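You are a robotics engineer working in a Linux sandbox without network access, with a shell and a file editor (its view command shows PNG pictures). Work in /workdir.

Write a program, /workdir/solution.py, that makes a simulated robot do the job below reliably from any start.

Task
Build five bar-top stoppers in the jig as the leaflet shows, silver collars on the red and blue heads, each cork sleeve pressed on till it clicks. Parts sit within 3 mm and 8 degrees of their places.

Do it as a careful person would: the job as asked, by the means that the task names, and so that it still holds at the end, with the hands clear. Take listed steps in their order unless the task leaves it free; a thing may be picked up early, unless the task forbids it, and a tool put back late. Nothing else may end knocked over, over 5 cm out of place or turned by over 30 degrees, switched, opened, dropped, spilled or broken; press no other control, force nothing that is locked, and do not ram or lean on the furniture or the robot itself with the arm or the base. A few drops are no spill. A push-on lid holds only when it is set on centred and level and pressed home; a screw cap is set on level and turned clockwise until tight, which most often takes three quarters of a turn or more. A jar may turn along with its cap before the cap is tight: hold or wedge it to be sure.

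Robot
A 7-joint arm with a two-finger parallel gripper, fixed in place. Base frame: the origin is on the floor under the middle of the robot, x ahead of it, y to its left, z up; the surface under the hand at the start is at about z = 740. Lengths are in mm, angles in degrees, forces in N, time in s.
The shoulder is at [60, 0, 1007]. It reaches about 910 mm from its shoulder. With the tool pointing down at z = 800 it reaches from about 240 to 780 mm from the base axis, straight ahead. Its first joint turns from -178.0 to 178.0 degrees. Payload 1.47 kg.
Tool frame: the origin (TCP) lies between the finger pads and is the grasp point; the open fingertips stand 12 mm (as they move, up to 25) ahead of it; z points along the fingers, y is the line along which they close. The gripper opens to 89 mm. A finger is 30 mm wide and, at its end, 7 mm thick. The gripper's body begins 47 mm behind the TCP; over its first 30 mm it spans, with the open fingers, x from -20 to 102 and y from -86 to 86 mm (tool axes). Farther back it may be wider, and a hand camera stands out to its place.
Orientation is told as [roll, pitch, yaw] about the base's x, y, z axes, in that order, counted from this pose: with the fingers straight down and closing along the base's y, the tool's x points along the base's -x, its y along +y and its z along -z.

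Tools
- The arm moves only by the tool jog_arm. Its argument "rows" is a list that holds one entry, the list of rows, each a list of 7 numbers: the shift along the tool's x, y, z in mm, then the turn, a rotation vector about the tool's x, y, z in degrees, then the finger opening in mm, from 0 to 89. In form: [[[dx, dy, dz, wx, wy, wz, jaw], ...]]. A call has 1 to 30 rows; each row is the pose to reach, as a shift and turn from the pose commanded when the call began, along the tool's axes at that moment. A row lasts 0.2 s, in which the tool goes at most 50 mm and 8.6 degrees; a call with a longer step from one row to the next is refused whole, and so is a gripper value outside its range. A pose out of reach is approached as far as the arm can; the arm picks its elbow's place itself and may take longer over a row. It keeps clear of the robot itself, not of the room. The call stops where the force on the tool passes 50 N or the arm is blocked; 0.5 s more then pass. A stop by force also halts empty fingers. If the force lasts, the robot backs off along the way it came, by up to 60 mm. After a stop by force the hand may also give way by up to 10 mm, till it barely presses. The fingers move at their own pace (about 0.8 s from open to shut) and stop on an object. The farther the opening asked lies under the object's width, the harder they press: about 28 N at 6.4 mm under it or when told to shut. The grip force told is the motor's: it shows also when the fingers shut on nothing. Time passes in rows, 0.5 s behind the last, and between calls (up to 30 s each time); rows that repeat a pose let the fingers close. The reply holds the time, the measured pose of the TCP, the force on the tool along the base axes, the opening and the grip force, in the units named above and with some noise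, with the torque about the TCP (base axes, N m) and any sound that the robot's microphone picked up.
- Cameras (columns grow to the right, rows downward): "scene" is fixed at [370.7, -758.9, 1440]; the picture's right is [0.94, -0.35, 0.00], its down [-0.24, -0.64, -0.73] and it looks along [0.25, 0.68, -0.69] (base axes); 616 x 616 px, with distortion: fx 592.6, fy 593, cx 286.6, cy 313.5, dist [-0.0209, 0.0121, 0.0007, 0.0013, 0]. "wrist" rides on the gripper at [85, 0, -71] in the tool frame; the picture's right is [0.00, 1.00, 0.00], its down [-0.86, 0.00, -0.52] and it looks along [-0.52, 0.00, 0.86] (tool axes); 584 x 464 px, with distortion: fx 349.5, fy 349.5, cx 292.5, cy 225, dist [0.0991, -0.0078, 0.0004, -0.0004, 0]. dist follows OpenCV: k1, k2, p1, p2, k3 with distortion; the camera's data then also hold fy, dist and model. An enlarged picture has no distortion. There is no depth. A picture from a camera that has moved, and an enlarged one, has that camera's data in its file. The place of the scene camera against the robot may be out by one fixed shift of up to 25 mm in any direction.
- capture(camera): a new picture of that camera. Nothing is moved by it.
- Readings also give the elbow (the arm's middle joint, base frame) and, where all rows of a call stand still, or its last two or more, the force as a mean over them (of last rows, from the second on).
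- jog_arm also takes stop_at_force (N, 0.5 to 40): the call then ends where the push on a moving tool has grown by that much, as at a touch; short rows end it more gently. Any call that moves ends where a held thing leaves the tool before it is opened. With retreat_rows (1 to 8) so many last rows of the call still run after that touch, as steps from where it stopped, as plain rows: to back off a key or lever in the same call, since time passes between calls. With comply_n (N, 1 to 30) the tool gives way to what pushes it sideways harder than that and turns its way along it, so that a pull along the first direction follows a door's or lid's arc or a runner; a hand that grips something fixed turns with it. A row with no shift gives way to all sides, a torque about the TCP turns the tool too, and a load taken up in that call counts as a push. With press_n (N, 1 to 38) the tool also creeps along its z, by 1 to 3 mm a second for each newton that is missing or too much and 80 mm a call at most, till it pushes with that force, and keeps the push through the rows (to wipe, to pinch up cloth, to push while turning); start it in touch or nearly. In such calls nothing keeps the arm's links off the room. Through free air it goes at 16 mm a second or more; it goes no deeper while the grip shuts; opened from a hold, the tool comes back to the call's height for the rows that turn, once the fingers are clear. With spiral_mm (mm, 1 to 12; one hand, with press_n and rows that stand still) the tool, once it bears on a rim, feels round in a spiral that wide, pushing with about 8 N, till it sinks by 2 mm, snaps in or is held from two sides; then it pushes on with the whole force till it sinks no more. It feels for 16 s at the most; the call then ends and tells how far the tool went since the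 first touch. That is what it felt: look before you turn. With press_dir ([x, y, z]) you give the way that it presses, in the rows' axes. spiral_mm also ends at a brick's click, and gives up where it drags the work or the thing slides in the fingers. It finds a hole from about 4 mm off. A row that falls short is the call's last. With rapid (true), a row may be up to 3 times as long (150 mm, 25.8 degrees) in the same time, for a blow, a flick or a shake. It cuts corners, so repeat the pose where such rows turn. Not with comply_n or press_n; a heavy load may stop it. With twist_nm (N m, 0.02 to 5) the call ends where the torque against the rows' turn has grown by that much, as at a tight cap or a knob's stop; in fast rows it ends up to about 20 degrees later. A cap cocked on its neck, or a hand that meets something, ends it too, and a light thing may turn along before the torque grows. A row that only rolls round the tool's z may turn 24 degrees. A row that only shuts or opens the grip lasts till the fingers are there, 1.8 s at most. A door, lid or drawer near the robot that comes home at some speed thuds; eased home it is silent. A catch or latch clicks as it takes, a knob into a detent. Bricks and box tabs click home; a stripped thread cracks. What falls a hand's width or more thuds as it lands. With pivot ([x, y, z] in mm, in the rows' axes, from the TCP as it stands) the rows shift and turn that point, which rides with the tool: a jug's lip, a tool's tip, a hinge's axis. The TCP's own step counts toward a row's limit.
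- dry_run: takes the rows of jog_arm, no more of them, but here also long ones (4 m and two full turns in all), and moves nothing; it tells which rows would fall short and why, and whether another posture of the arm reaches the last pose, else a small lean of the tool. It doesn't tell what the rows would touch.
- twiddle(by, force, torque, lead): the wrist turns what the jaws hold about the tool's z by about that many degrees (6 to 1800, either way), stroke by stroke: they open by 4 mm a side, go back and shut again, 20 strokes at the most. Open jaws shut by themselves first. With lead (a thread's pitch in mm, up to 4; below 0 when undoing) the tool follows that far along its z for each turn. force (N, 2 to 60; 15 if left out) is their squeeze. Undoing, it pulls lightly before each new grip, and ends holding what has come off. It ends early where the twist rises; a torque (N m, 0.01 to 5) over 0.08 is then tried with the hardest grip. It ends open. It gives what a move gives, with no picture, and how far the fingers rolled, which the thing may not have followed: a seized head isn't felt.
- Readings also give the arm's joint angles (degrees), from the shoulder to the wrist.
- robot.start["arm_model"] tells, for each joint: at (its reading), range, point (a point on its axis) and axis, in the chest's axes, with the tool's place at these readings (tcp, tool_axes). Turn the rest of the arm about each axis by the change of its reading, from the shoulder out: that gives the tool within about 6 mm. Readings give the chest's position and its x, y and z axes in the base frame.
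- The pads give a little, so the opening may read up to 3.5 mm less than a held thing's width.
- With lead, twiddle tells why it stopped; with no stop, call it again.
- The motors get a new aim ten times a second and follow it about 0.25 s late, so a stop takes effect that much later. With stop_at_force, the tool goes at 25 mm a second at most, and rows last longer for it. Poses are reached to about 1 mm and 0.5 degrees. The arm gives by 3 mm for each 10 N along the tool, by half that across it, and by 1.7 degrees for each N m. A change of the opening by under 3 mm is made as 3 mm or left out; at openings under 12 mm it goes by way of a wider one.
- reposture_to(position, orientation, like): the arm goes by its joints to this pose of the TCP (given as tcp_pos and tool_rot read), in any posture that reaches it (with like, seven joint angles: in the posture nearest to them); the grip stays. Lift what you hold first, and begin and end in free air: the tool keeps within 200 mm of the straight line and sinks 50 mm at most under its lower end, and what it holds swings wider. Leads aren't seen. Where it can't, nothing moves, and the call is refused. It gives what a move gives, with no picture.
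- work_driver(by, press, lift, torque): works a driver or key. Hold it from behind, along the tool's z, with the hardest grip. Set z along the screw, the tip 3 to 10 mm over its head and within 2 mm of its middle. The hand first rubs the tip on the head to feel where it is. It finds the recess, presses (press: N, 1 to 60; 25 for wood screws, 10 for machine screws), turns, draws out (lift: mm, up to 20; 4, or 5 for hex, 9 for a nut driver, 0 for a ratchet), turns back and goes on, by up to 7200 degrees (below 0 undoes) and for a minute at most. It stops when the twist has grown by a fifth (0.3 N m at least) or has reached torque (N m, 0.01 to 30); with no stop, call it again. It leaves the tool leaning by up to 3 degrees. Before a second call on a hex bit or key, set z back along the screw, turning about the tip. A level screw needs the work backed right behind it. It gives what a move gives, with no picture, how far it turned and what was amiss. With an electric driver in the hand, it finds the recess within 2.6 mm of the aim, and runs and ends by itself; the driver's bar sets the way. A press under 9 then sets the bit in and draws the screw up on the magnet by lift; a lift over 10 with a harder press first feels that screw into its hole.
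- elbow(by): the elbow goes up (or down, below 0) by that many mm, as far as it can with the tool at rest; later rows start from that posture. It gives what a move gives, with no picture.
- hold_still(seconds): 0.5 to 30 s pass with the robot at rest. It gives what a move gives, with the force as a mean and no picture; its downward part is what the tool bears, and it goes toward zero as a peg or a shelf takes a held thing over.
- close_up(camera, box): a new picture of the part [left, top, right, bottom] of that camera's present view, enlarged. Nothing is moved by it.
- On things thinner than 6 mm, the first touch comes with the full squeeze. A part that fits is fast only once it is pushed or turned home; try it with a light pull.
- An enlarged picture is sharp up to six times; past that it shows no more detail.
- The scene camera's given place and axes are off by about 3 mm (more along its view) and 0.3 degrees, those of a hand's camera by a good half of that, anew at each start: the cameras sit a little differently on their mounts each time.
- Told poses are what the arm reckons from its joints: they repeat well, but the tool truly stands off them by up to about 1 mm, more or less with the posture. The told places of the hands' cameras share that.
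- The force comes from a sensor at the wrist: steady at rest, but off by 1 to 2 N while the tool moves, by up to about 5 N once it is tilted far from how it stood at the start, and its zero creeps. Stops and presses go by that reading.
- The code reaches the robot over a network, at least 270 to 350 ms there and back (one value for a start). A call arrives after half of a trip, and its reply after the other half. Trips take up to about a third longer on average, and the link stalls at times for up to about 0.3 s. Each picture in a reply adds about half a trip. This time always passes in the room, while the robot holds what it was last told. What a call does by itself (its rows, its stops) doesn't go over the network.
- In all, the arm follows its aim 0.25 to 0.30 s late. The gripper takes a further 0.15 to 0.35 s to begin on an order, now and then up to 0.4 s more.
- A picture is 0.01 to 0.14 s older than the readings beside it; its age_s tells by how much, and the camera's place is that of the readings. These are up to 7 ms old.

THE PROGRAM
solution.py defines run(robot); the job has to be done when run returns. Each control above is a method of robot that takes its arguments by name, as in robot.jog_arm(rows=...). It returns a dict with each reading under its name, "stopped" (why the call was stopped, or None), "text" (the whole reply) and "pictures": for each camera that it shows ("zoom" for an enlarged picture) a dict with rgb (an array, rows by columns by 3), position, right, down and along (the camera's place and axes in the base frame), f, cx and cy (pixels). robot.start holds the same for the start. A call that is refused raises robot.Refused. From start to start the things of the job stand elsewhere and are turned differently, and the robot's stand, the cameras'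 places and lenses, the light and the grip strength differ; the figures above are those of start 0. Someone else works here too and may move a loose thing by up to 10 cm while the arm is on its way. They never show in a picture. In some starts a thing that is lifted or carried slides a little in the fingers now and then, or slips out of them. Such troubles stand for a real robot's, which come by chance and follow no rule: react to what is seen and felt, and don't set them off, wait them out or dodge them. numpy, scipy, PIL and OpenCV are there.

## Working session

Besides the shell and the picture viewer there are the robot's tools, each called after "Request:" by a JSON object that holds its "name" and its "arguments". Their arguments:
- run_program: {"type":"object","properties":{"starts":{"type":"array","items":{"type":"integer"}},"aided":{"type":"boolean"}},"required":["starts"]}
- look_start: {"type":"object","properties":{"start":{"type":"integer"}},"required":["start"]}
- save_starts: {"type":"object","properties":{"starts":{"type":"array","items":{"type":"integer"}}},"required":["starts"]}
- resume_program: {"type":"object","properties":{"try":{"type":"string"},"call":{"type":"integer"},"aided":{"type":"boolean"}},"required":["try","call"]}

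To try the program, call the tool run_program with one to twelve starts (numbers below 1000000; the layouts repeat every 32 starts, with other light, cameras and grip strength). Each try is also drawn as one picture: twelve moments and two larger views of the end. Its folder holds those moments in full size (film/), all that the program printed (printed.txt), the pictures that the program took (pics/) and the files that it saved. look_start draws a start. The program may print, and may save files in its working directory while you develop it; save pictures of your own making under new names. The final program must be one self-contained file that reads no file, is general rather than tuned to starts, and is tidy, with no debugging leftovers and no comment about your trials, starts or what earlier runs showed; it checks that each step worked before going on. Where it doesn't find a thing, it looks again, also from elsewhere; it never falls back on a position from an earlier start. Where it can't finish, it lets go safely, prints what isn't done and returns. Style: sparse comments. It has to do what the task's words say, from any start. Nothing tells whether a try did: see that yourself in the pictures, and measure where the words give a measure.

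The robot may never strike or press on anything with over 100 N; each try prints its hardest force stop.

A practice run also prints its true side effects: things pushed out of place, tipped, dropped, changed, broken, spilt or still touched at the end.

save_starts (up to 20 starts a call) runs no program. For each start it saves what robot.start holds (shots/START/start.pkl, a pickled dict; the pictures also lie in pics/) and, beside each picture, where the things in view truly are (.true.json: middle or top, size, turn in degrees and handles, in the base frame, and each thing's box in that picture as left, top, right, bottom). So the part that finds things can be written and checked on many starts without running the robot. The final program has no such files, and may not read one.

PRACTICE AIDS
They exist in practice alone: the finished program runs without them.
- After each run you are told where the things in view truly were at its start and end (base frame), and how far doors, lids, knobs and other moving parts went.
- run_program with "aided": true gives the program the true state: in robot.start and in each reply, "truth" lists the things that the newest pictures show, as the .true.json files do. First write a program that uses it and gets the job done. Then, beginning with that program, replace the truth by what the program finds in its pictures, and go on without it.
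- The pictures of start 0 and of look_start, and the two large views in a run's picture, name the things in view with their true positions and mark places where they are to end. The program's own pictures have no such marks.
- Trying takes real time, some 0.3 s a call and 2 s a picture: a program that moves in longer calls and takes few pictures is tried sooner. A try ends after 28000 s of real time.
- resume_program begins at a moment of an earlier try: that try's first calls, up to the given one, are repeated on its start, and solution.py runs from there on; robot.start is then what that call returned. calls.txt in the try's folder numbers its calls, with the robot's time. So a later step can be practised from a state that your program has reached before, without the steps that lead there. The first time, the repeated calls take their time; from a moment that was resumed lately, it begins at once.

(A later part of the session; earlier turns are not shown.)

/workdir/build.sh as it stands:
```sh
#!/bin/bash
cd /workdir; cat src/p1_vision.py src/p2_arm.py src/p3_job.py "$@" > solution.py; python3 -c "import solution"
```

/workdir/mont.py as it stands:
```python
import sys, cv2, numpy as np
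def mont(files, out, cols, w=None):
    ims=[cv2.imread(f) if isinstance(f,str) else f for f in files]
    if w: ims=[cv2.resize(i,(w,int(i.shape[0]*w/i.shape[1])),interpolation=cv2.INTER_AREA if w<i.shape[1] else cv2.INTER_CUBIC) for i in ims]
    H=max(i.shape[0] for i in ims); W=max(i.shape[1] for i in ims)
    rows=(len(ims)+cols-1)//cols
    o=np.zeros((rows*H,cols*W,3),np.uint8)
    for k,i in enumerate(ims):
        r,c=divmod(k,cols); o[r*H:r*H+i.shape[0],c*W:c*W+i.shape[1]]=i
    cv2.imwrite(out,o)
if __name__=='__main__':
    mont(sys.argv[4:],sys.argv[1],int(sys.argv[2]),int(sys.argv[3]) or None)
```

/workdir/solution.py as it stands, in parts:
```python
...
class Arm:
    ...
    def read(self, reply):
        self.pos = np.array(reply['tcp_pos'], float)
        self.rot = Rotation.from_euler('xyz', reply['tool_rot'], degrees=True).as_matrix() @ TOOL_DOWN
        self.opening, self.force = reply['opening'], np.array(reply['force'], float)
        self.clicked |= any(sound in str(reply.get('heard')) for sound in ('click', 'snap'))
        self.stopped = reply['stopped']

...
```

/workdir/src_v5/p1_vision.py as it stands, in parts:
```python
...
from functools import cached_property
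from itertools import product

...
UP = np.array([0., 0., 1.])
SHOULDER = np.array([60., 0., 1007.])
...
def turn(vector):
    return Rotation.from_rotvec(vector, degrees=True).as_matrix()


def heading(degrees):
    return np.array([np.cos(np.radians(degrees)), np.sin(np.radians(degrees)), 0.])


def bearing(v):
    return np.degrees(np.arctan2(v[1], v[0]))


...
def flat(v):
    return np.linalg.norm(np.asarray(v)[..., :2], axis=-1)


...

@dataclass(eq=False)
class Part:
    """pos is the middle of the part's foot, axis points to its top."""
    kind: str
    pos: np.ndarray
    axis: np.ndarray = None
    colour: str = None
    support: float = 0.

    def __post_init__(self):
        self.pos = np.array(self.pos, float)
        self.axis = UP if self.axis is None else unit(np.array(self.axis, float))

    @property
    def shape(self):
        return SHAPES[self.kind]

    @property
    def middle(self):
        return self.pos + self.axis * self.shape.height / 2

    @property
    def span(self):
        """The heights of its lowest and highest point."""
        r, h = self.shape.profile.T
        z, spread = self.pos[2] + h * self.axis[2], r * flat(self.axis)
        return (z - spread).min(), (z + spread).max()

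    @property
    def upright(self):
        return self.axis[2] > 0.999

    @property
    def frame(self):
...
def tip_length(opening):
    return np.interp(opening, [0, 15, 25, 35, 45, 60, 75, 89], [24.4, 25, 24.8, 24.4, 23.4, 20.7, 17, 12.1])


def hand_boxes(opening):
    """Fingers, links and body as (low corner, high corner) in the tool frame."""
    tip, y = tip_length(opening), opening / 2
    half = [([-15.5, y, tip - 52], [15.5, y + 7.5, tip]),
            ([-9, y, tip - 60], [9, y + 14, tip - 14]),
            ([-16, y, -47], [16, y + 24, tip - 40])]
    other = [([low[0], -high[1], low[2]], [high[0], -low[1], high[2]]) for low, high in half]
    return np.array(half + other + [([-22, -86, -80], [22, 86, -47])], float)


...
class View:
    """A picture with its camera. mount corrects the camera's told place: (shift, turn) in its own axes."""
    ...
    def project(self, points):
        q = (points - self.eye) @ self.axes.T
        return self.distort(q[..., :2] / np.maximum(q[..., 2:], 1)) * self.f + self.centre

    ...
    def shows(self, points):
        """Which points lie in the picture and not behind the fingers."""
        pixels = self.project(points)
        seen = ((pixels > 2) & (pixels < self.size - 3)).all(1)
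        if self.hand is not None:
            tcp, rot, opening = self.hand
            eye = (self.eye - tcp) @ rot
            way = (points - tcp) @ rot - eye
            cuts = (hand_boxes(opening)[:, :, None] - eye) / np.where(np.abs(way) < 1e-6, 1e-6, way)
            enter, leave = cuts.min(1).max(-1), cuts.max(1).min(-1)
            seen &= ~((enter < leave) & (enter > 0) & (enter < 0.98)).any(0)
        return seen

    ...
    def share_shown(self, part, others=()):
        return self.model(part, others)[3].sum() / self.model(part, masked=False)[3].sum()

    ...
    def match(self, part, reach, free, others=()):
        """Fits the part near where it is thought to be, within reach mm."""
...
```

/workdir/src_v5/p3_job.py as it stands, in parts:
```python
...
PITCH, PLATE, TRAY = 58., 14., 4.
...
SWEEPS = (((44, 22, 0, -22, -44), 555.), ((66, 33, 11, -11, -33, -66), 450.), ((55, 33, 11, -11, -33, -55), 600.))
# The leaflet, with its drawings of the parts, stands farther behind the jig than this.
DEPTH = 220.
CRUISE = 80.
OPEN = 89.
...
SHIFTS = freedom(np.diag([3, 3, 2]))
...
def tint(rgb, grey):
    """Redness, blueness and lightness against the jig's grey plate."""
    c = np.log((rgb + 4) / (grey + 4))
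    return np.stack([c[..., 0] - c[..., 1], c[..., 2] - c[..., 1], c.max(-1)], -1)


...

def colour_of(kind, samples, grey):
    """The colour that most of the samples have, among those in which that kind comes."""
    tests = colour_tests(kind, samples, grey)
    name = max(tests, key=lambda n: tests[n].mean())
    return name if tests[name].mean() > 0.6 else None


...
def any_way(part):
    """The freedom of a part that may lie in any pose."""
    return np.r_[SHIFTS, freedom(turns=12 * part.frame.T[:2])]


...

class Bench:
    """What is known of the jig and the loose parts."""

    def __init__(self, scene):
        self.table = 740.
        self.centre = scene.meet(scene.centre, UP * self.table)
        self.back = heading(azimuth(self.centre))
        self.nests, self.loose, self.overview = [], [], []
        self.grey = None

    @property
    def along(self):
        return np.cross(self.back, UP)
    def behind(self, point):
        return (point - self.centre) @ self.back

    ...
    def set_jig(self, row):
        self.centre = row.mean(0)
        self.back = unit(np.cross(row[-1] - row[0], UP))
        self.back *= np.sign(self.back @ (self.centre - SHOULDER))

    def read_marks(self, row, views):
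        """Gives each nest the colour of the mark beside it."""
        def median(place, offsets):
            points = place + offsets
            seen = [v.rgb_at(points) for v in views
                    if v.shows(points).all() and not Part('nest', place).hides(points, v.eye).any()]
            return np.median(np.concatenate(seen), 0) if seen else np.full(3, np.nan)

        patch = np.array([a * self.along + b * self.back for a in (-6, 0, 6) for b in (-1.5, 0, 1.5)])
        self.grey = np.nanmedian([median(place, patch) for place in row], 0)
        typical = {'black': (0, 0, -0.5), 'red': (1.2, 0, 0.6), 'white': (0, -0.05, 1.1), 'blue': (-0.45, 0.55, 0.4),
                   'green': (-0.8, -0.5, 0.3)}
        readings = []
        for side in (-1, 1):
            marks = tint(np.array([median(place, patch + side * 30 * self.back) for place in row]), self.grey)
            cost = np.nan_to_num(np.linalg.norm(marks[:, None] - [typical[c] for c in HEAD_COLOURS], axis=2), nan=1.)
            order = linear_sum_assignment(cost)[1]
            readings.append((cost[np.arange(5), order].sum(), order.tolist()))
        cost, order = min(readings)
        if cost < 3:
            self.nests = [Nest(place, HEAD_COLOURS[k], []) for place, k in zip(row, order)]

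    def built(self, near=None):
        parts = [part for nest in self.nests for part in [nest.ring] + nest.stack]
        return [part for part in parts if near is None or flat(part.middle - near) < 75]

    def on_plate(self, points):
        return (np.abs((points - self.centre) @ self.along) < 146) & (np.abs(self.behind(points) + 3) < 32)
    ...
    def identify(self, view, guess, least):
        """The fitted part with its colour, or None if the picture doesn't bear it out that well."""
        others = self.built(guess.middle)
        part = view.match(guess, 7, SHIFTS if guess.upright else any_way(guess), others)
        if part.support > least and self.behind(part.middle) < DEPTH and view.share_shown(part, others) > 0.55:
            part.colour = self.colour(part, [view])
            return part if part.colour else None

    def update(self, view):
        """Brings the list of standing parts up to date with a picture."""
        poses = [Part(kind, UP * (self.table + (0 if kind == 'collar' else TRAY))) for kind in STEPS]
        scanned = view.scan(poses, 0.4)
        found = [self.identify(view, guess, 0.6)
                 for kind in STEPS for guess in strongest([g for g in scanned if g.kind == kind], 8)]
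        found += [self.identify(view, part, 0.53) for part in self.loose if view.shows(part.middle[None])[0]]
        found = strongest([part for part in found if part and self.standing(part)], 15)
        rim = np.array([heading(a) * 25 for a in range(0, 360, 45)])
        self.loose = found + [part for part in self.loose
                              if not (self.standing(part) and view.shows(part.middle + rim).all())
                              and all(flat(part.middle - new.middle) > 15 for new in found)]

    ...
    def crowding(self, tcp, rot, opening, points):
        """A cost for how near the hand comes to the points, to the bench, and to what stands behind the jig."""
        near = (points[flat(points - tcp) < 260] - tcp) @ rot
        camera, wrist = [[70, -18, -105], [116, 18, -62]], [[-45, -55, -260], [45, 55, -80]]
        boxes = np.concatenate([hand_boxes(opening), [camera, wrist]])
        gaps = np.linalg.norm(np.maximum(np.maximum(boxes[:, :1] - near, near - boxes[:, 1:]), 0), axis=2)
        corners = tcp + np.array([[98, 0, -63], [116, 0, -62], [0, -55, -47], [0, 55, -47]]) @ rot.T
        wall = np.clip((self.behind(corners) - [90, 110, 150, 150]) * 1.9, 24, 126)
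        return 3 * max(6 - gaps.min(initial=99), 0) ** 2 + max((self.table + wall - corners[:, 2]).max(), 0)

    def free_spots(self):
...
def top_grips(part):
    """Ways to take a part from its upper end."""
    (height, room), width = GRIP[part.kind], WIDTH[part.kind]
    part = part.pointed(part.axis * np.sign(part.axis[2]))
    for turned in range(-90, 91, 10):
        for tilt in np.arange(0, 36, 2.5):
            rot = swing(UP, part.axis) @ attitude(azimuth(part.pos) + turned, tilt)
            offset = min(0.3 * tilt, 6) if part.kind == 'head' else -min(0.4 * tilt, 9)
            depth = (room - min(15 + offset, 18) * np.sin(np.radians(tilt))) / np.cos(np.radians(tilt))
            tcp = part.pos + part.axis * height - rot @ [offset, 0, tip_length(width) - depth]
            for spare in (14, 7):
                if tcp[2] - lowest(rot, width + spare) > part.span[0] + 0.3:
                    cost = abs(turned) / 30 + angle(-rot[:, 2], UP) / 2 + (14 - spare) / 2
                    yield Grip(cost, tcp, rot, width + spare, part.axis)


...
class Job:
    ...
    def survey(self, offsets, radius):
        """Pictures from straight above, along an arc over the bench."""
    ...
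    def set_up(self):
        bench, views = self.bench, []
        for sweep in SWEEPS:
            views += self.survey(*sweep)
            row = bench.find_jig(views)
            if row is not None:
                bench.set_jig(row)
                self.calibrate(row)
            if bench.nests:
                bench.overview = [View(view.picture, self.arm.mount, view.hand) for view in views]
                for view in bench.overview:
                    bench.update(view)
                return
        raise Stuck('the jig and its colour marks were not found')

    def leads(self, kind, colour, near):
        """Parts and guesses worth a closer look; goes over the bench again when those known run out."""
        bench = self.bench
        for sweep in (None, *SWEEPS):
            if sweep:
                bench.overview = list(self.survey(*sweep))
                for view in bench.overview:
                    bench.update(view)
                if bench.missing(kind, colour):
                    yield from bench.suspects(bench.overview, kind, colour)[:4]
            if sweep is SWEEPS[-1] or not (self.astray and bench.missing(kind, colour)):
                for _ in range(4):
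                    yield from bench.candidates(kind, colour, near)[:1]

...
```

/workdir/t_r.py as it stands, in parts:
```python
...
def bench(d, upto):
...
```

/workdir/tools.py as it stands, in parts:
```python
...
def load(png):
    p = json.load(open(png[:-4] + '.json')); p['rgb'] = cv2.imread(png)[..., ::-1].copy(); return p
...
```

```bash
cd /workdir && python3 - <<'EOF'
def sub(p, *pairs):
    s = open(p).read()
    for old, new in pairs:
        assert s.count(old) == 1, (s.count(old), old)
        s = s.replace(old, new)
    open(p, 'w').write(s)

sub('src/p1_vision.py',
('''    """Fingers, links and body as (low corner, high corner) in the tool frame."""
    tip, y = tip_length(opening), opening / 2
''', '''    """Fingers, links, body, camera and wrist as (low corner, high corner) in the tool frame."""
    tip, y, wide = tip_length(opening), opening / 2, 55 + 0.35 * opening
'''),
('''    return np.array(half + other + [([-22, -86, -80], [22, 86, -47])], float)
''', '''    rest = [([-22, -wide, -80], [22, wide, -47]), ([70, -18, -105], [116, 18, -62]), ([-45, -55, -260], [45, 55, -80])]
    return np.array(half + other + rest, float)
'''),
('''            cuts = (hand_boxes(opening)[:, :, None] - eye)''', '''            cuts = (hand_boxes(opening)[:7, :, None] - eye)'''),
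)

sub('src/p3_job.py',
('''# The leaflet, with its drawings of the parts, stands farther behind the jig than this.
DEPTH = 220.
''', '''REACH = 870.
'''),
('''class Bench:
    """What is known of the jig and the loose parts."""
''', '''@dataclass
class Leaflet:
    """The board that leans back behind the jig; foot is the middle of its lower edge."""
    foot: np.ndarray
    yaw: float
    half: float = 214.

    @property
    def frame(self):
        """Into its face, along its lower edge, and up its face."""
        return turn([0, 0, self.yaw]) @ turn([0, 30, 0])

    def gap(self, points):
        """How far the nearest point is from the board and the space behind it."""
        deep, aside, up = ((points - self.foot) @ self.frame).T
        return np.max([-deep, np.abs(aside) - self.half, up - 307], 0).min()

    def hides(self, point, eye):
        return self.gap(np.linspace(point, eye, 60)) < 0

    def room(self, tcp, rot, opening):
        """How far the hand is from it."""
        boxes, shares = hand_boxes(opening), np.mgrid[0:1:3j, 0:1:5j, 0:1:3j].reshape(3, -1).T
        return self.gap((boxes[:, :1] + shares * (boxes[:, 1:] - boxes[:, :1])).reshape(-1, 3) @ rot.T + tcp)

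    def lift(self, tcp, rot, opening):
        """How much higher the hand must be to keep well clear of it."""
        return next(lift for lift in count(0, 10) if self.room(tcp + UP * lift, rot, opening) > 15)


class Bench:
    """What is known of the jig, the leaflet and the loose parts."""
'''),
('''        self.grey = None

    @property
    def along''', '''        self.grey = self.leaflet = None

    @property
    def along'''),
('''        self.back *= np.sign(self.back @ (self.centre - SHOULDER))
''', '''        self.back *= np.sign(self.back @ (self.centre - SHOULDER))
        # Until the leaflet is found, it counts as a wall without ends.
        self.leaflet = Leaflet(self.centre - UP * PLATE + 220 * self.back, bearing(self.back), np.inf)

    def find_leaflet(self, views):
        """Fits the board's lower edge and sides to where the pictures show paper."""
        half, papers = Leaflet.half, [is_paper(view.smooth, self.grey) for view in views]
        rim = [([0, y, d], d) for y in np.linspace(-180, 180, 10) for d in (-20, -8, -3, 3, 8, 20)]
        rim += [([0, side * (half - d), z], d) for side in (-1, 1) for z in range(25, 150, 25) for d in (-20, -6, 6, 20)]
        points, signs = np.array([point for point, _ in rim]), np.sign([d for _, d in rim])

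        def board(x):
            return Leaflet(self.centre - UP * PLATE + x[0] * self.back + x[1] * self.along, bearing(self.back) + x[2])

        def score(x):
            leaflet = board(x)
            places, total = points @ leaflet.frame.T + leaflet.foot, 0
            for view, paper in zip(views, papers):
                u, v = np.round(view.project(places)).astype(int).T
                seen = (u >= 0) & (v >= 0) & (u < view.size[0]) & (v < view.size[1])
                total += signs[seen] @ paper[v[seen], u[seen]]
            return total

        best = max(product(range(100, 321, 20), range(-200, 201, 20), range(-24, 25, 6)), key=score)
        for step in ([8, 8, 2.4], [3, 3, 1], [1.5, 1.5, 0.5]):
            best = max(best + np.array(list(product(range(-2, 3), repeat=3))) * step, key=score)
        if score(best) > 40:
            self.leaflet = board(best)
'''),
('''def colour_of(kind, samples, grey):''', '''def is_paper(rgb, grey):
    red, blue, light = np.moveaxis(tint(rgb, grey), -1, 0)
    return (np.abs(red) < 0.09) & (np.abs(blue) < 0.09) & (light > 0.45)


def colour_of(kind, samples, grey):'''),
('''        others = self.built(guess.middle)
        part = view.match(guess, 7, SHIFTS if guess.upright else any_way(guess), others)
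        if part.support > least and self.behind(part.middle) < DEPTH and view.share_shown(part, others) > 0.55:
''', '''        if flat(guess.middle - SHOULDER) > REACH or self.leaflet.hides(guess.middle, view.eye):
            return None
        others = self.built(guess.middle)
        part = view.match(guess, 7, SHIFTS if guess.upright else any_way(guess), others)
        if part.support > least and view.share_shown(part, others) > 0.55:
'''),
('''    def update(self, view):
''', '''    def take_stock(self, views):
        self.overview = views
        self.find_leaflet(views)
        for view in views:
            self.update(view)

    def update(self, view):
'''),
('''        near = (points[flat(points - tcp) < 260] - tcp) @ rot
        camera, wrist = [[70, -18, -105], [116, 18, -62]], [[-45, -55, -260], [45, 55, -80]]
        boxes = np.concatenate([hand_boxes(opening), [camera, wrist]])
''', '''        near, boxes = (points[flat(points - tcp) < 260] - tcp) @ rot, hand_boxes(opening)
'''),
('''        return 3 * max(6 - gaps.min(initial=99), 0) ** 2 + max((self.table + wall - corners[:, 2]).max(), 0)
''', '''        return (3 * max(6 - gaps.min(initial=99), 0) ** 2 + max((self.table + wall - corners[:, 2]).max(), 0)
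                + max(14 - self.leaflet.room(tcp, rot, opening), 0) ** 2)
'''),
('''        for tilt in np.arange(0, 36, 2.5):
''', '''        for tilt in np.arange(0, 46, 2.5):
'''),
('''                bench.overview = [View(view.picture, self.arm.mount, view.hand) for view in views]
                for view in bench.overview:
                    bench.update(view)
                return
''', '''                return bench.take_stock([View(view.picture, self.arm.mount, view.hand) for view in views])
'''),
('''                bench.overview = list(self.survey(*sweep))
                for view in bench.overview:
                    bench.update(view)
''', '''                bench.take_stock(list(self.survey(*sweep)))
'''),
)
sub('src/p1_vision.py', ('from itertools import product', 'from itertools import count, product'))
EOF
grep -n "count" src/p*.py | grep -v '"""' | head -20; ./build.sh
cat > t_leaf.py <<'EOF'
from tools import *
import solution as S, pickle, time
from mont import mont
R=pickle.load(open('tmp/leafprep.pkl','rb')); ims=[]
for d,P,c,back,grey in R:
    views=[S.View(load(p)) for p in P[:5]]
    b=S.Bench(views[0]); b.centre,b.back,b.grey=c,back,grey
    b.leaflet=None
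    t=time.process_time(); b.find_leaflet(views); L=b.leaflet
    if L is None: print(d,'NONE'); continue
    print(d[5:], 'foot',L.foot,'mid',(L.foot+99*S.heading(L.yaw))[:2],f'yaw {L.yaw-90:.1f} behind {b.behind(L.foot):.0f} {time.process_time()-t:.1f}s')
    k=np.argmax([S.is_paper(v.smooth,grey)[:200].sum() for v in views]); v=views[k]; im=v.rgb[...,::-1].copy()
    o=np.array([[0,y,0] for y in np.linspace(-214,214,40)]+[[0,s*214,z] for s in(-1,1) for z in range(0,200,8)])@L.frame.T+L.foot
    for u in v.project(o): cv2.circle(im,tuple(np.round(u).astype(int).tolist()),2,(0,0,255),-1)
    ims.append(im[:240])
mont(ims,'/tmp/leaf.png',6,320)
EOF
python3 t_leaf.py
```

```text
src/p1_vision.py:6:from itertools import count, product
src/p1_vision.py:84:            count = int(np.linalg.norm(self.side[i]) / gap)
src/p1_vision.py:85:            if self.normal[i, 0] > 0.1 and count:
src/p1_vision.py:88:                    rr, zz = (self.profile[i] + np.outer((np.arange(count) + 0.5) / count, self.side[i])).T
src/p1_vision.py:89:                    dr, dz = np.outer(unit(self.side[i]), np.ones(count))
src/p1_vision.py:92:                        rows.append(np.stack([rr * c, rr * s, zz, dr * c, dr * s, dz, np.ones(count)], 1))
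src/p2_arm.py:59:        count = int(np.ceil(max(np.linalg.norm(pos - start) / step, np.linalg.norm(rotation) / 7.5, 1)))
src/p2_arm.py:60:        shares = np.ones(count) if options or count < 2 else np.r_[0.4, np.ones(count - 1), 0.4]
src/p3_job.py:10:# How far above its seat a part may stop and still count as entered.
src/p3_job.py:134:        return next(lift for lift in count(0, 10) if self.room(tcp + UP * lift, rot, opening) > 15)
src/p3_job.py:175:        # Until the leaflet is found, it counts as a wall without ends.
013_start1 foot [828.78 -40.11 739.14] mid [927.73 -43.22] yaw -91.8 behind 195 0.9s
013_start10 foot [ 790.47 -130.82  739.86] mid [ 889.47 -130.19] yaw -89.6 behind 205 0.8s
013_start4 foot [ 740.82 -221.48  739.56] mid [ 839.82 -221.96] yaw -90.3 behind 157 0.8s
013_start5 foot [781.87 154.74 739.08] mid [880.86 156.65] yaw -88.9 behind 197 0.8s
013_start6 foot [799.97 -65.56 739.61] mid [897.57 -48.95] yaw -80.3 behind 165 0.8s
013_start7 foot [786.12 -70.91 739.7 ] mid [885.1  -73.21] yaw -91.3 behind 199 0.8s
013_start8 foot [832.79 -66.88 740.1 ] mid [931.69 -71.26] yaw -92.5 behind 197 0.8s
013_start9 foot [ 834.73 -101.87  739.13] mid [ 933.71 -104.13] yaw -91.3 behind 198 0.8s
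014_start0 foot [838.22 -80.52 739.13] mid [937.21 -79.16] yaw -89.2 behind 205 0.8s
014_start11 foot [819.02 -44.22 739.39] mid [917.87 -49.75] yaw -93.2 behind 185 0.8s
014_start12 foot [ 504.89 -657.13  740.21] mid [ 575.34 -726.68] yaw -134.6 behind 185 0.8s
014_start13 foot [828.97 -68.56 740.18] mid [927.97 -69.26] yaw -90.4 behind 195 0.8s
014_start14 foot [762.72  38.67 740.8 ] mid [861.52  45.07] yaw -86.3 behind 177 0.8s
014_start15 foot [ 776.34 -149.23  741.41] mid [ 875.27 -145.49] yaw -87.8 behind 192 0.8s
014_start2 foot [830.15 108.31 739.46] mid [929.07 104.47] yaw -92.2 behind 197 0.8s
014_start35 foot [ 797.56 -128.78  739.17] mid [ 896.55 -127.78] yaw -89.4 behind 162 0.8s
015_start33 foot [828.53 -43.31 741.78] mid [927.48 -46.5 ] yaw -91.8 behind 195 0.8s
015_start36 foot [ 742.61 -228.64  740.51] mid [ 841.61 -228.84] yaw -90.1 behind 157 0.8s
015_start37 foot [784.63 148.55 739.6 ] mid [883.62 150.05] yaw -89.1 behind 200 0.8s
015_start38 foot [802.96 -63.76 739.2 ] mid [900.5  -46.83] yaw -80.2 behind 165 0.8s
015_start39 foot [782.74 -72.   738.85] mid [881.71 -74.68] yaw -91.6 behind 198 0.8s
015_start40 foot [831.48 -65.6  739.3 ] mid [930.39 -69.68] yaw -92.4 behind 197 0.8s
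016_start32 foot [836.65 -74.03 738.97] mid [935.65 -73.48] yaw -89.7 behind 203 0.8s
016_start34 foot [829.44 103.81 738.78] mid [928.41 101.3 ] yaw -91.5 behind 196 0.8s
016_start41 foot [835.13 -99.53 740.69] mid [ 934.11 -101.52] yaw -91.2 behind 200 0.8s
016_start42 foot [ 785.11 -131.92  738.73] mid [ 884.11 -131.17] yaw -89.6 behind 203 0.8s
016_start43 foot [822.95 -56.54 739.56] mid [921.81 -61.84] yaw -93.1 behind 186 0.8s
016_start44 foot [ 499.92 -661.36  739.86] mid [ 570.01 -731.27] yaw -134.9 behind 185 0.8s
017_start45 foot [831.   -73.53 739.25] mid [930.  -73.6] yaw -90.0 behind 197 0.8s
017_start46 foot [764.29  42.48 739.97] mid [863.14  47.89] yaw -86.9 behind 177 0.8s
017_start65 foot [832.31 -44.47 737.88] mid [931.27 -47.32] yaw -91.6 behind 195 0.9s
017_start67 foot [ 796.67 -130.16  740.19] mid [ 895.67 -129.24] yaw -89.5 behind 162 0.9s
017_start68 foot [ 740.7  -233.    738.68] mid [ 839.7  -234.04] yaw -90.6 behind 155 0.9s
017_start69 foot [786.52 147.66 741.24] mid [885.51 149.01] yaw -89.2 behind 200 0.9s
017_start71 foot [784.7  -73.54 740.89] mid [883.67 -75.86] yaw -91.3 behind 201 0.9s
017_start72 foot [833.48 -63.93 739.17] mid [932.38 -68.25] yaw -92.5 behind 197 0.9s
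017_start73 foot [ 835.9  -102.59  739.59] mid [ 934.86 -105.14] yaw -91.5 behind 200 0.8s
017_start74 foot [ 786.74 -131.27  739.27] mid [ 885.74 -131.12] yaw -89.9 behind 201 0.8s
020_start100 foot [ 739.27 -231.07  740.15] mid [ 838.26 -232.32] yaw -90.7 behind 157 0.8s
020_start103 foot [784.83 -72.74 739.77] mid [883.8  -75.07] yaw -91.3 behind 198 0.9s
020_start104 foot [833.17 -64.1  739.09] mid [932.04 -69.14] yaw -92.9 behind 197 0.9s
020_start64 foot [839.78 -79.82 739.61] mid [938.77 -78.79] yaw -89.4 behind 204 0.8s
020_start69 foot [786.66 153.39 741.06] mid [885.63 155.55] yaw -88.8 behind 200 0.8s
020_start78 foot [762.38  37.38 739.82] mid [861.24  42.67] yaw -86.9 behind 176 0.9s
020_start79 foot [ 776.62 -154.04  739.35] mid [ 875.55 -150.41] yaw -87.9 behind 191 0.9s
021_start16 foot [834.04  79.83 737.55] mid [933.04  80.54] yaw -89.6 behind 197 0.8s
021_start17 foot [782.54 -17.9  740.28] mid [881.54 -17.68] yaw -89.9 behind 197 0.8s
021_start18 foot [774.21  24.68 739.61] mid [873.2   23.98] yaw -90.4 behind 190 0.8s
021_start19 foot [ 804.44 -131.63  741.36] mid [ 903.37 -135.36] yaw -92.2 behind 168 0.8s
021_start20 foot [831.48 -71.85 740.82] mid [930.23 -64.8 ] yaw -85.9 behind 195 0.9s
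021_start21 foot [778.97  -9.1  740.76] mid [877.94  -6.71] yaw -88.6 behind 194 0.9s
021_start22 foot [737.95  34.55 739.71] mid [836.95  34.64] yaw -89.9 behind 153 0.9s
021_start23 foot [ 843.63 -119.96  740.54] mid [ 942.61 -122.2 ] yaw -91.3 behind 157 0.9s
022_start24 foot [860.81 -47.8  740.56] mid [959.81 -47.99] yaw -90.1 behind 173 0.9s
022_start25 foot [755.66  -0.46 738.66] mid [854.66  -0.39] yaw -90.0 behind 170 0.9s
022_start26 foot [748.12 -58.3  741.39] mid [847.12 -58.04] yaw -89.9 behind 161 0.8s
022_start27 foot [789.2   17.81 739.96] mid [888.2  17.1] yaw -90.4 behind 205 0.9s
022_start28 foot [834.22 -87.6  741.91] mid [933.21 -88.58] yaw -90.6 behind 198 0.8s
022_start29 foot [780.43  90.93 740.19] mid [879.32  86.22] yaw -92.7 behind 195 0.8s
022_start30 foot [ 746.94 -149.41  739.72] mid [ 844.16 -130.73] yaw -79.1 behind 162 0.8s
022_start31 foot [776.64 -14.94 738.86] mid [875.64 -15.35] yaw -90.2 behind 191 0.8s
```

View /tmp/leaf.png

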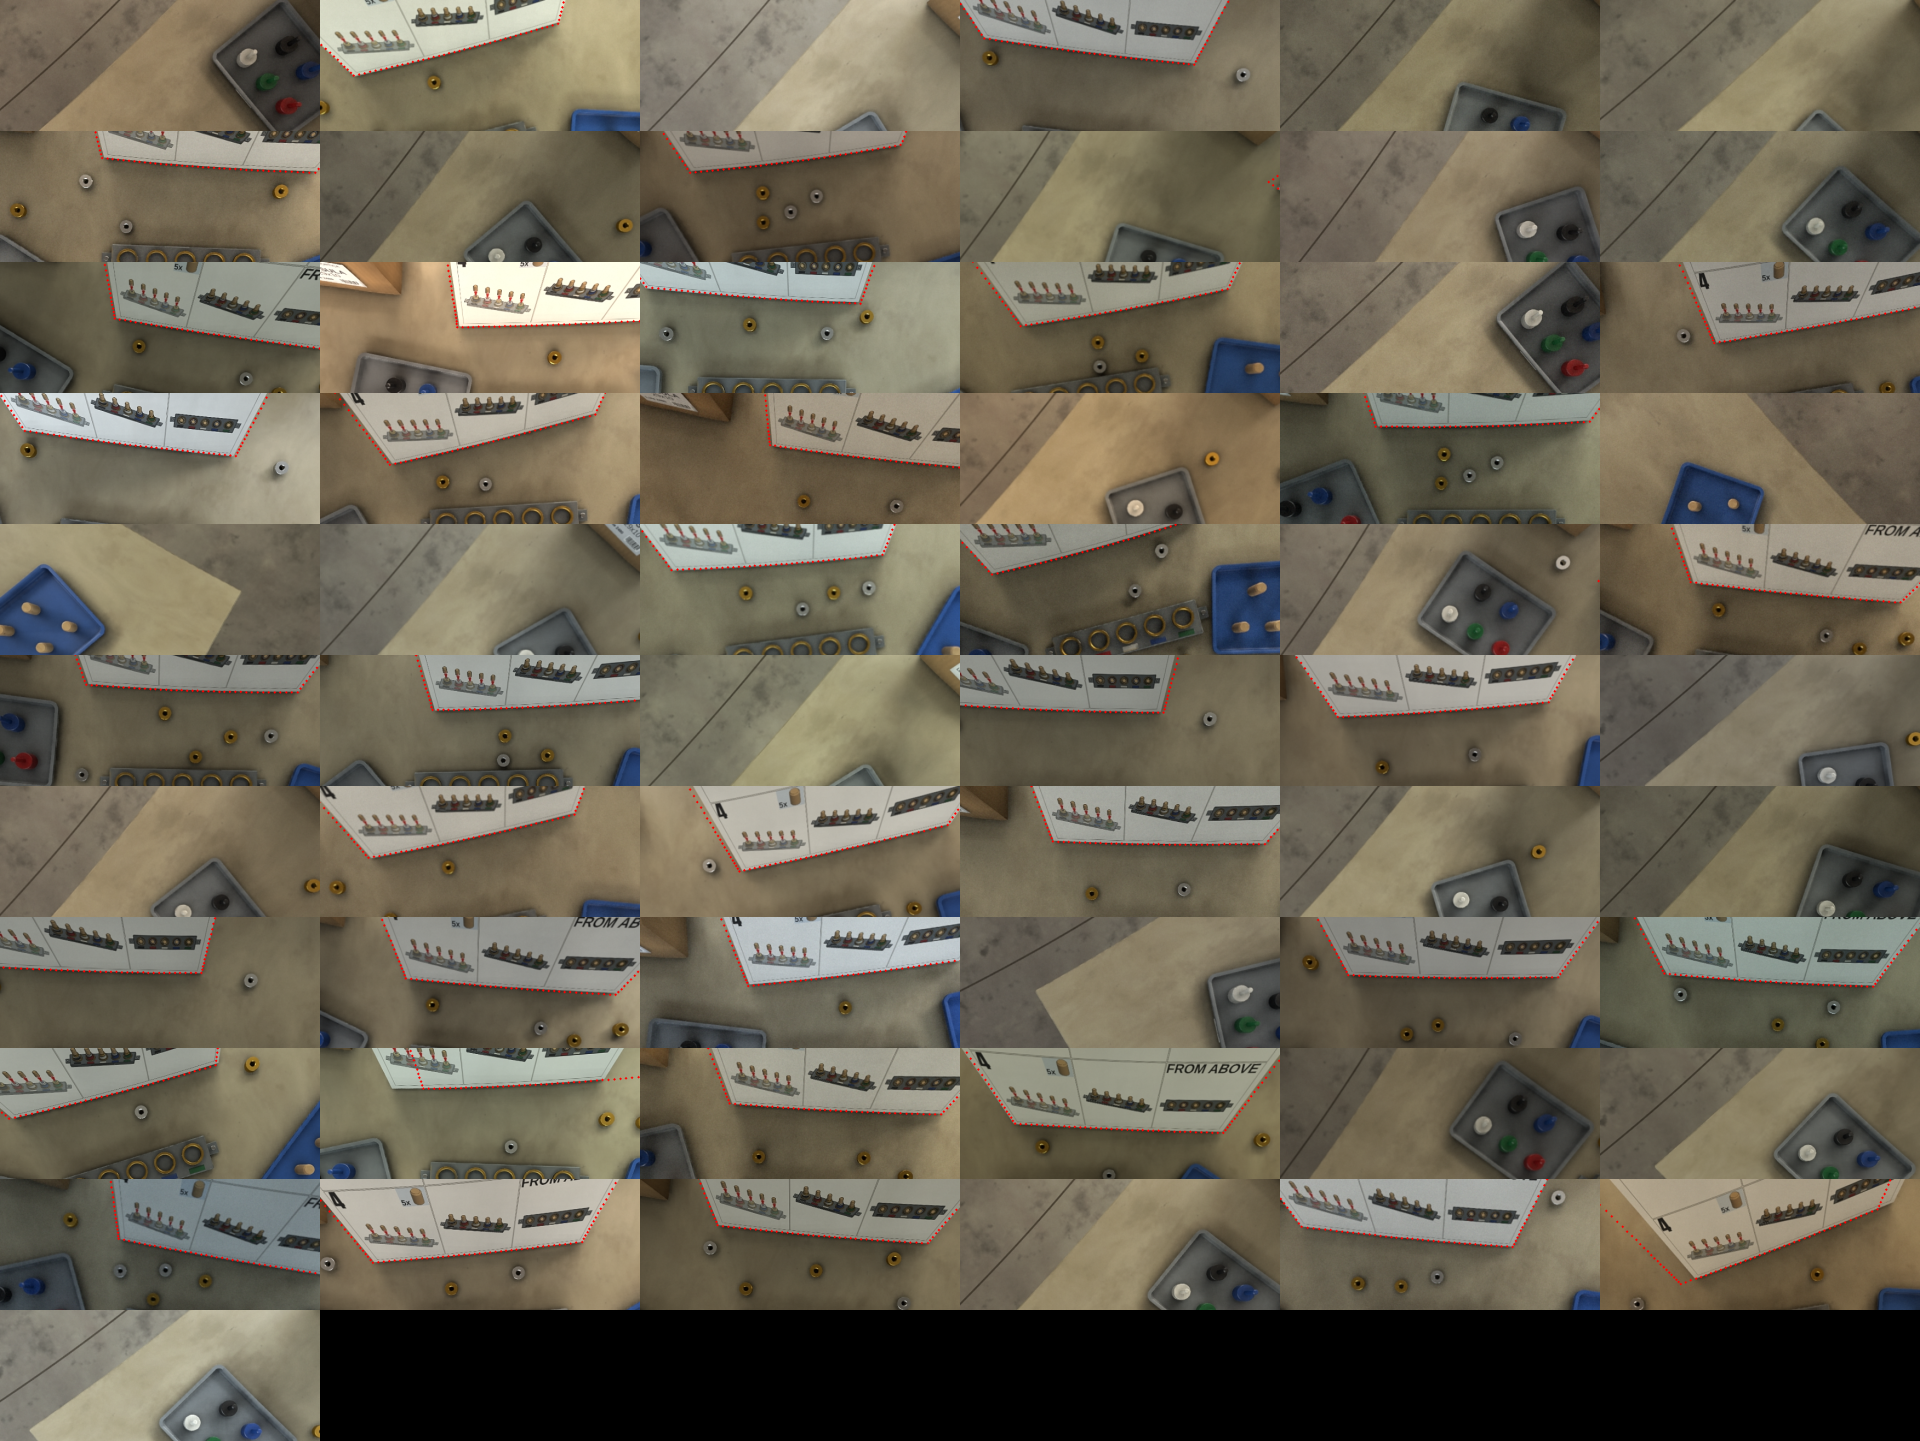

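```bash
cd /workdir && cat > t_leaf2.py <<'EOF'
from tools import *
import solution as S, pickle, time
from mont import mont
R=pickle.load(open('tmp/leafprep.pkl','rb')); ims=[]
for d,P,c,back,grey in R:
    if d[5:] in ('021_start20','022_start30'):
        for p in P[1:4]:
            v=S.View(load(p)); ims.append(v.rgb[:260,:,::-1].copy())
        for p in P[1:4]:
            v=S.View(load(p)); ims.append(np.repeat(np.uint8(S.is_paper(v.smooth,grey)[:260,:,None])*255,3,2))
mont(ims,'/tmp/leaf.png',3,500)
EOF
python3 t_leaf2.py
```

```text
(no output)
```

View /tmp/leaf.png

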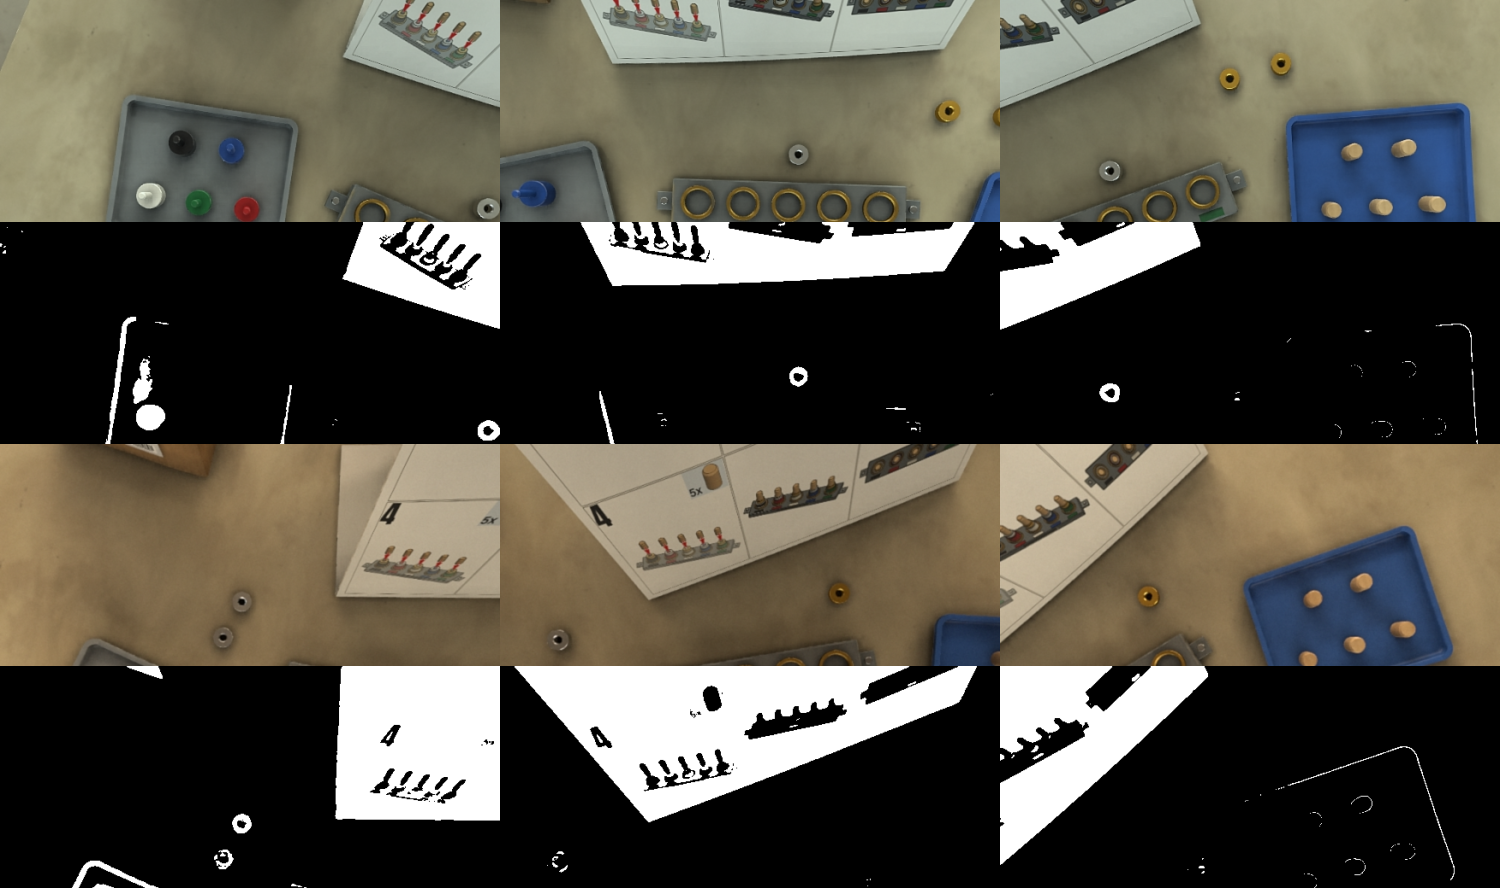

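```bash
cd /workdir && cat > sub.py <<'EOF'
def sub(p, *pairs):
    s = open(p).read()
    for old, new in pairs:
        assert s.count(old) == 1, (s.count(old), old)
        s = s.replace(old, new)
    open(p, 'w').write(s)
EOF
python3 - <<'EOF'
from sub import sub
sub('src/p3_job.py',
('''        rim = [([0, y, d], d) for y in np.linspace(-180, 180, 10) for d in (-20, -8, -3, 3, 8, 20)]
        rim += [([0, side * (half - d), z], d) for side in (-1, 1) for z in range(25, 150, 25) for d in (-20, -6, 6, 20)]
''', '''        across = (-20, -8, -3, 3, 8, 20)
        rim = [([0, y, d], d) for y in np.linspace(4 - half, half - 4, 30) for d in across]
        rim += [([0, side * (half - d), z], d) for side in (-1, 1) for z in range(10, 60, 10) for d in across]
'''),
('''        for step in ([8, 8, 2.4], [3, 3, 1], [1.5, 1.5, 0.5]):
            best = max(best + np.array(list(product(range(-2, 3), repeat=3))) * step, key=score)
        if score(best) > 40:
''', '''        for step in ([6, 12, 2], [3, 6, 1], [1.5, 2, 0.5]):
            best = max(best + np.mgrid[-2:3, -6:7, -2:3].reshape(3, -1).T * step, key=score)
        if score(best) > 80:
'''),
('''        return next(lift for lift in count(0, 10) if self.room(tcp + UP * lift, rot, opening) > 15)
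''', '''        return next((lift for lift in range(0, 300, 10) if self.room(tcp + UP * lift, rot, opening) > 15), 300)
'''),
)
sub('src/p1_vision.py', ('from itertools import count, product', 'from itertools import product'))
EOF
./build.sh
cat > t_leaf.py <<'EOF'
from tools import *
import solution as S, pickle, time, sys
TR={16:(926,81,-89),17:(876,-15,-90),18:(869,20,-90),19:(896,-143,-92),20:(920,-2,-86),21:(874,-9,-88),22:(834,37,-90),23:(937,-121,-91),24:(952,-54,-90),25:(849,-3,-90),26:(841,-62,-90),27:(884,16,-90),28:(928,-87,-90),29:(880,80,-91),30:(846,-159,-79),31:(870,-18,-90)}
R=pickle.load(open('tmp/leafprep.pkl','rb')); by={}
import builtins
for d,P,c,back,grey in R:
    views=[S.View(load(p)) for p in P[:5]]
    b=S.Bench(views[0]); b.centre,b.back,b.grey=c,back,grey
    sc=[]
    def mx(it,key=None):
        r=builtins.max(it,key=key); sc.append(key(r)); return r
    S.max=mx
    t=time.process_time(); b.find_leaflet(views); L=b.leaflet; del S.max
    s=int(d.split('start')[1])%32
    m=np.r_[(L.foot+93*S.heading(L.yaw))[:2],L.yaw-90]
    by.setdefault(s,[]).append((m,sc[-1]))
for s in sorted(by):
    ms=np.array([m for m,_ in by[s]])
    print(s, ms[0], 'err' if s in TR else 'spread', ms[0]-TR[s] if s in TR else np.ptp(ms,axis=0), [int(k) for _,k in by[s]])
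EOF
python3 t_leaf.py
```

```text
0 [932.21 -82.06 -89.71] spread [2.63 7.36 0.72] [223, 225, 226]
1 [922.23 -45.2  -91.9 ] spread [5.78 3.77 0.2 ] [238, 232, 240]
2 [923.12 107.16 -91.33] spread [0.79 3.37 0.23] [219, 223]
3 [ 889.06 -131.85  -89.42] spread [0.61 0.05 0.04] [248, 238]
4 [ 833.88 -235.12  -89.77] spread [3.38 5.61 0.45] [261, 242, 270, 252]
5 [874.86 155.03 -88.89] spread [4.78 4.07 0.26] [251, 245, 245, 244]
6 [892.68 -51.11 -80.44] spread [2.99 0.27 0.02] [242, 242]
7 [880.6  -76.73 -91.43] spread [4.89 1.64 0.12] [260, 262, 248, 258]
8 [927.22 -72.85 -92.13] spread [1.68 1.09 0.46] [229, 239, 232, 240]
9 [ 927.71 -107.15  -91.41] spread [1.91 5.09 0.32] [227, 217, 227]
10 [ 882.97 -131.42  -89.13] spread [6.37 2.9  0.43] [246, 246, 253]
11 [911.46 -63.27 -92.8 ] spread [3.88 0.6  0.14] [249, 250]
12 [ 566.99 -728.01 -135.13] spread [1.8  1.01 0.3 ] [199, 188]
13 [924.98 -71.71 -90.4 ] spread [0.98 2.8  0.13] [238, 229]
14 [855.54  43.02 -86.39] spread [2.08 0.21 0.15] [273, 275, 273]
15 [ 869.81 -148.36  -88.23] spread [0.29 3.73 0.57] [256, 245]
16 [927.03  82.3  -89.09] err [ 1.03  1.3  -0.09] [231]
17 [875.53 -18.19 -89.88] err [-0.47 -3.19  0.12] [256]
18 [867.21  20.33 -89.91] err [-1.79  0.33  0.09] [255]
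19 [ 896.91 -142.    -91.46] err [0.91 1.   0.54] [242]
20 [919.65  -1.23 -85.92] err [-0.35  0.77  0.08] [240]
21 [872.43  -9.69 -88.52] err [-1.57 -0.69 -0.52] [267]
22 [831.44  36.63 -89.95] err [-2.56 -0.37  0.05] [259]
23 [ 936.61 -121.56  -91.3 ] err [-0.39 -0.56 -0.3 ] [209]
24 [954.32 -49.98 -90.11] err [ 2.32  4.02 -0.11] [188]
25 [848.16  -2.9  -89.96] err [-0.84  0.1   0.04] [276]
26 [841.12 -60.06 -89.85] err [0.12 1.94 0.15] [262]
27 [883.2   16.15 -90.41] err [-0.8   0.15 -0.41] [256]
28 [928.71 -91.53 -90.57] err [ 0.71 -4.53 -0.57] [228]
29 [873.86  85.66 -92.32] err [-6.14  5.66 -1.32] [256]
30 [ 844.2  -162.37  -79.12] err [-1.8  -3.37 -0.12] [248]
31 [869.63 -19.32 -90.23] err [-0.37 -1.32 -0.23] [268]
```

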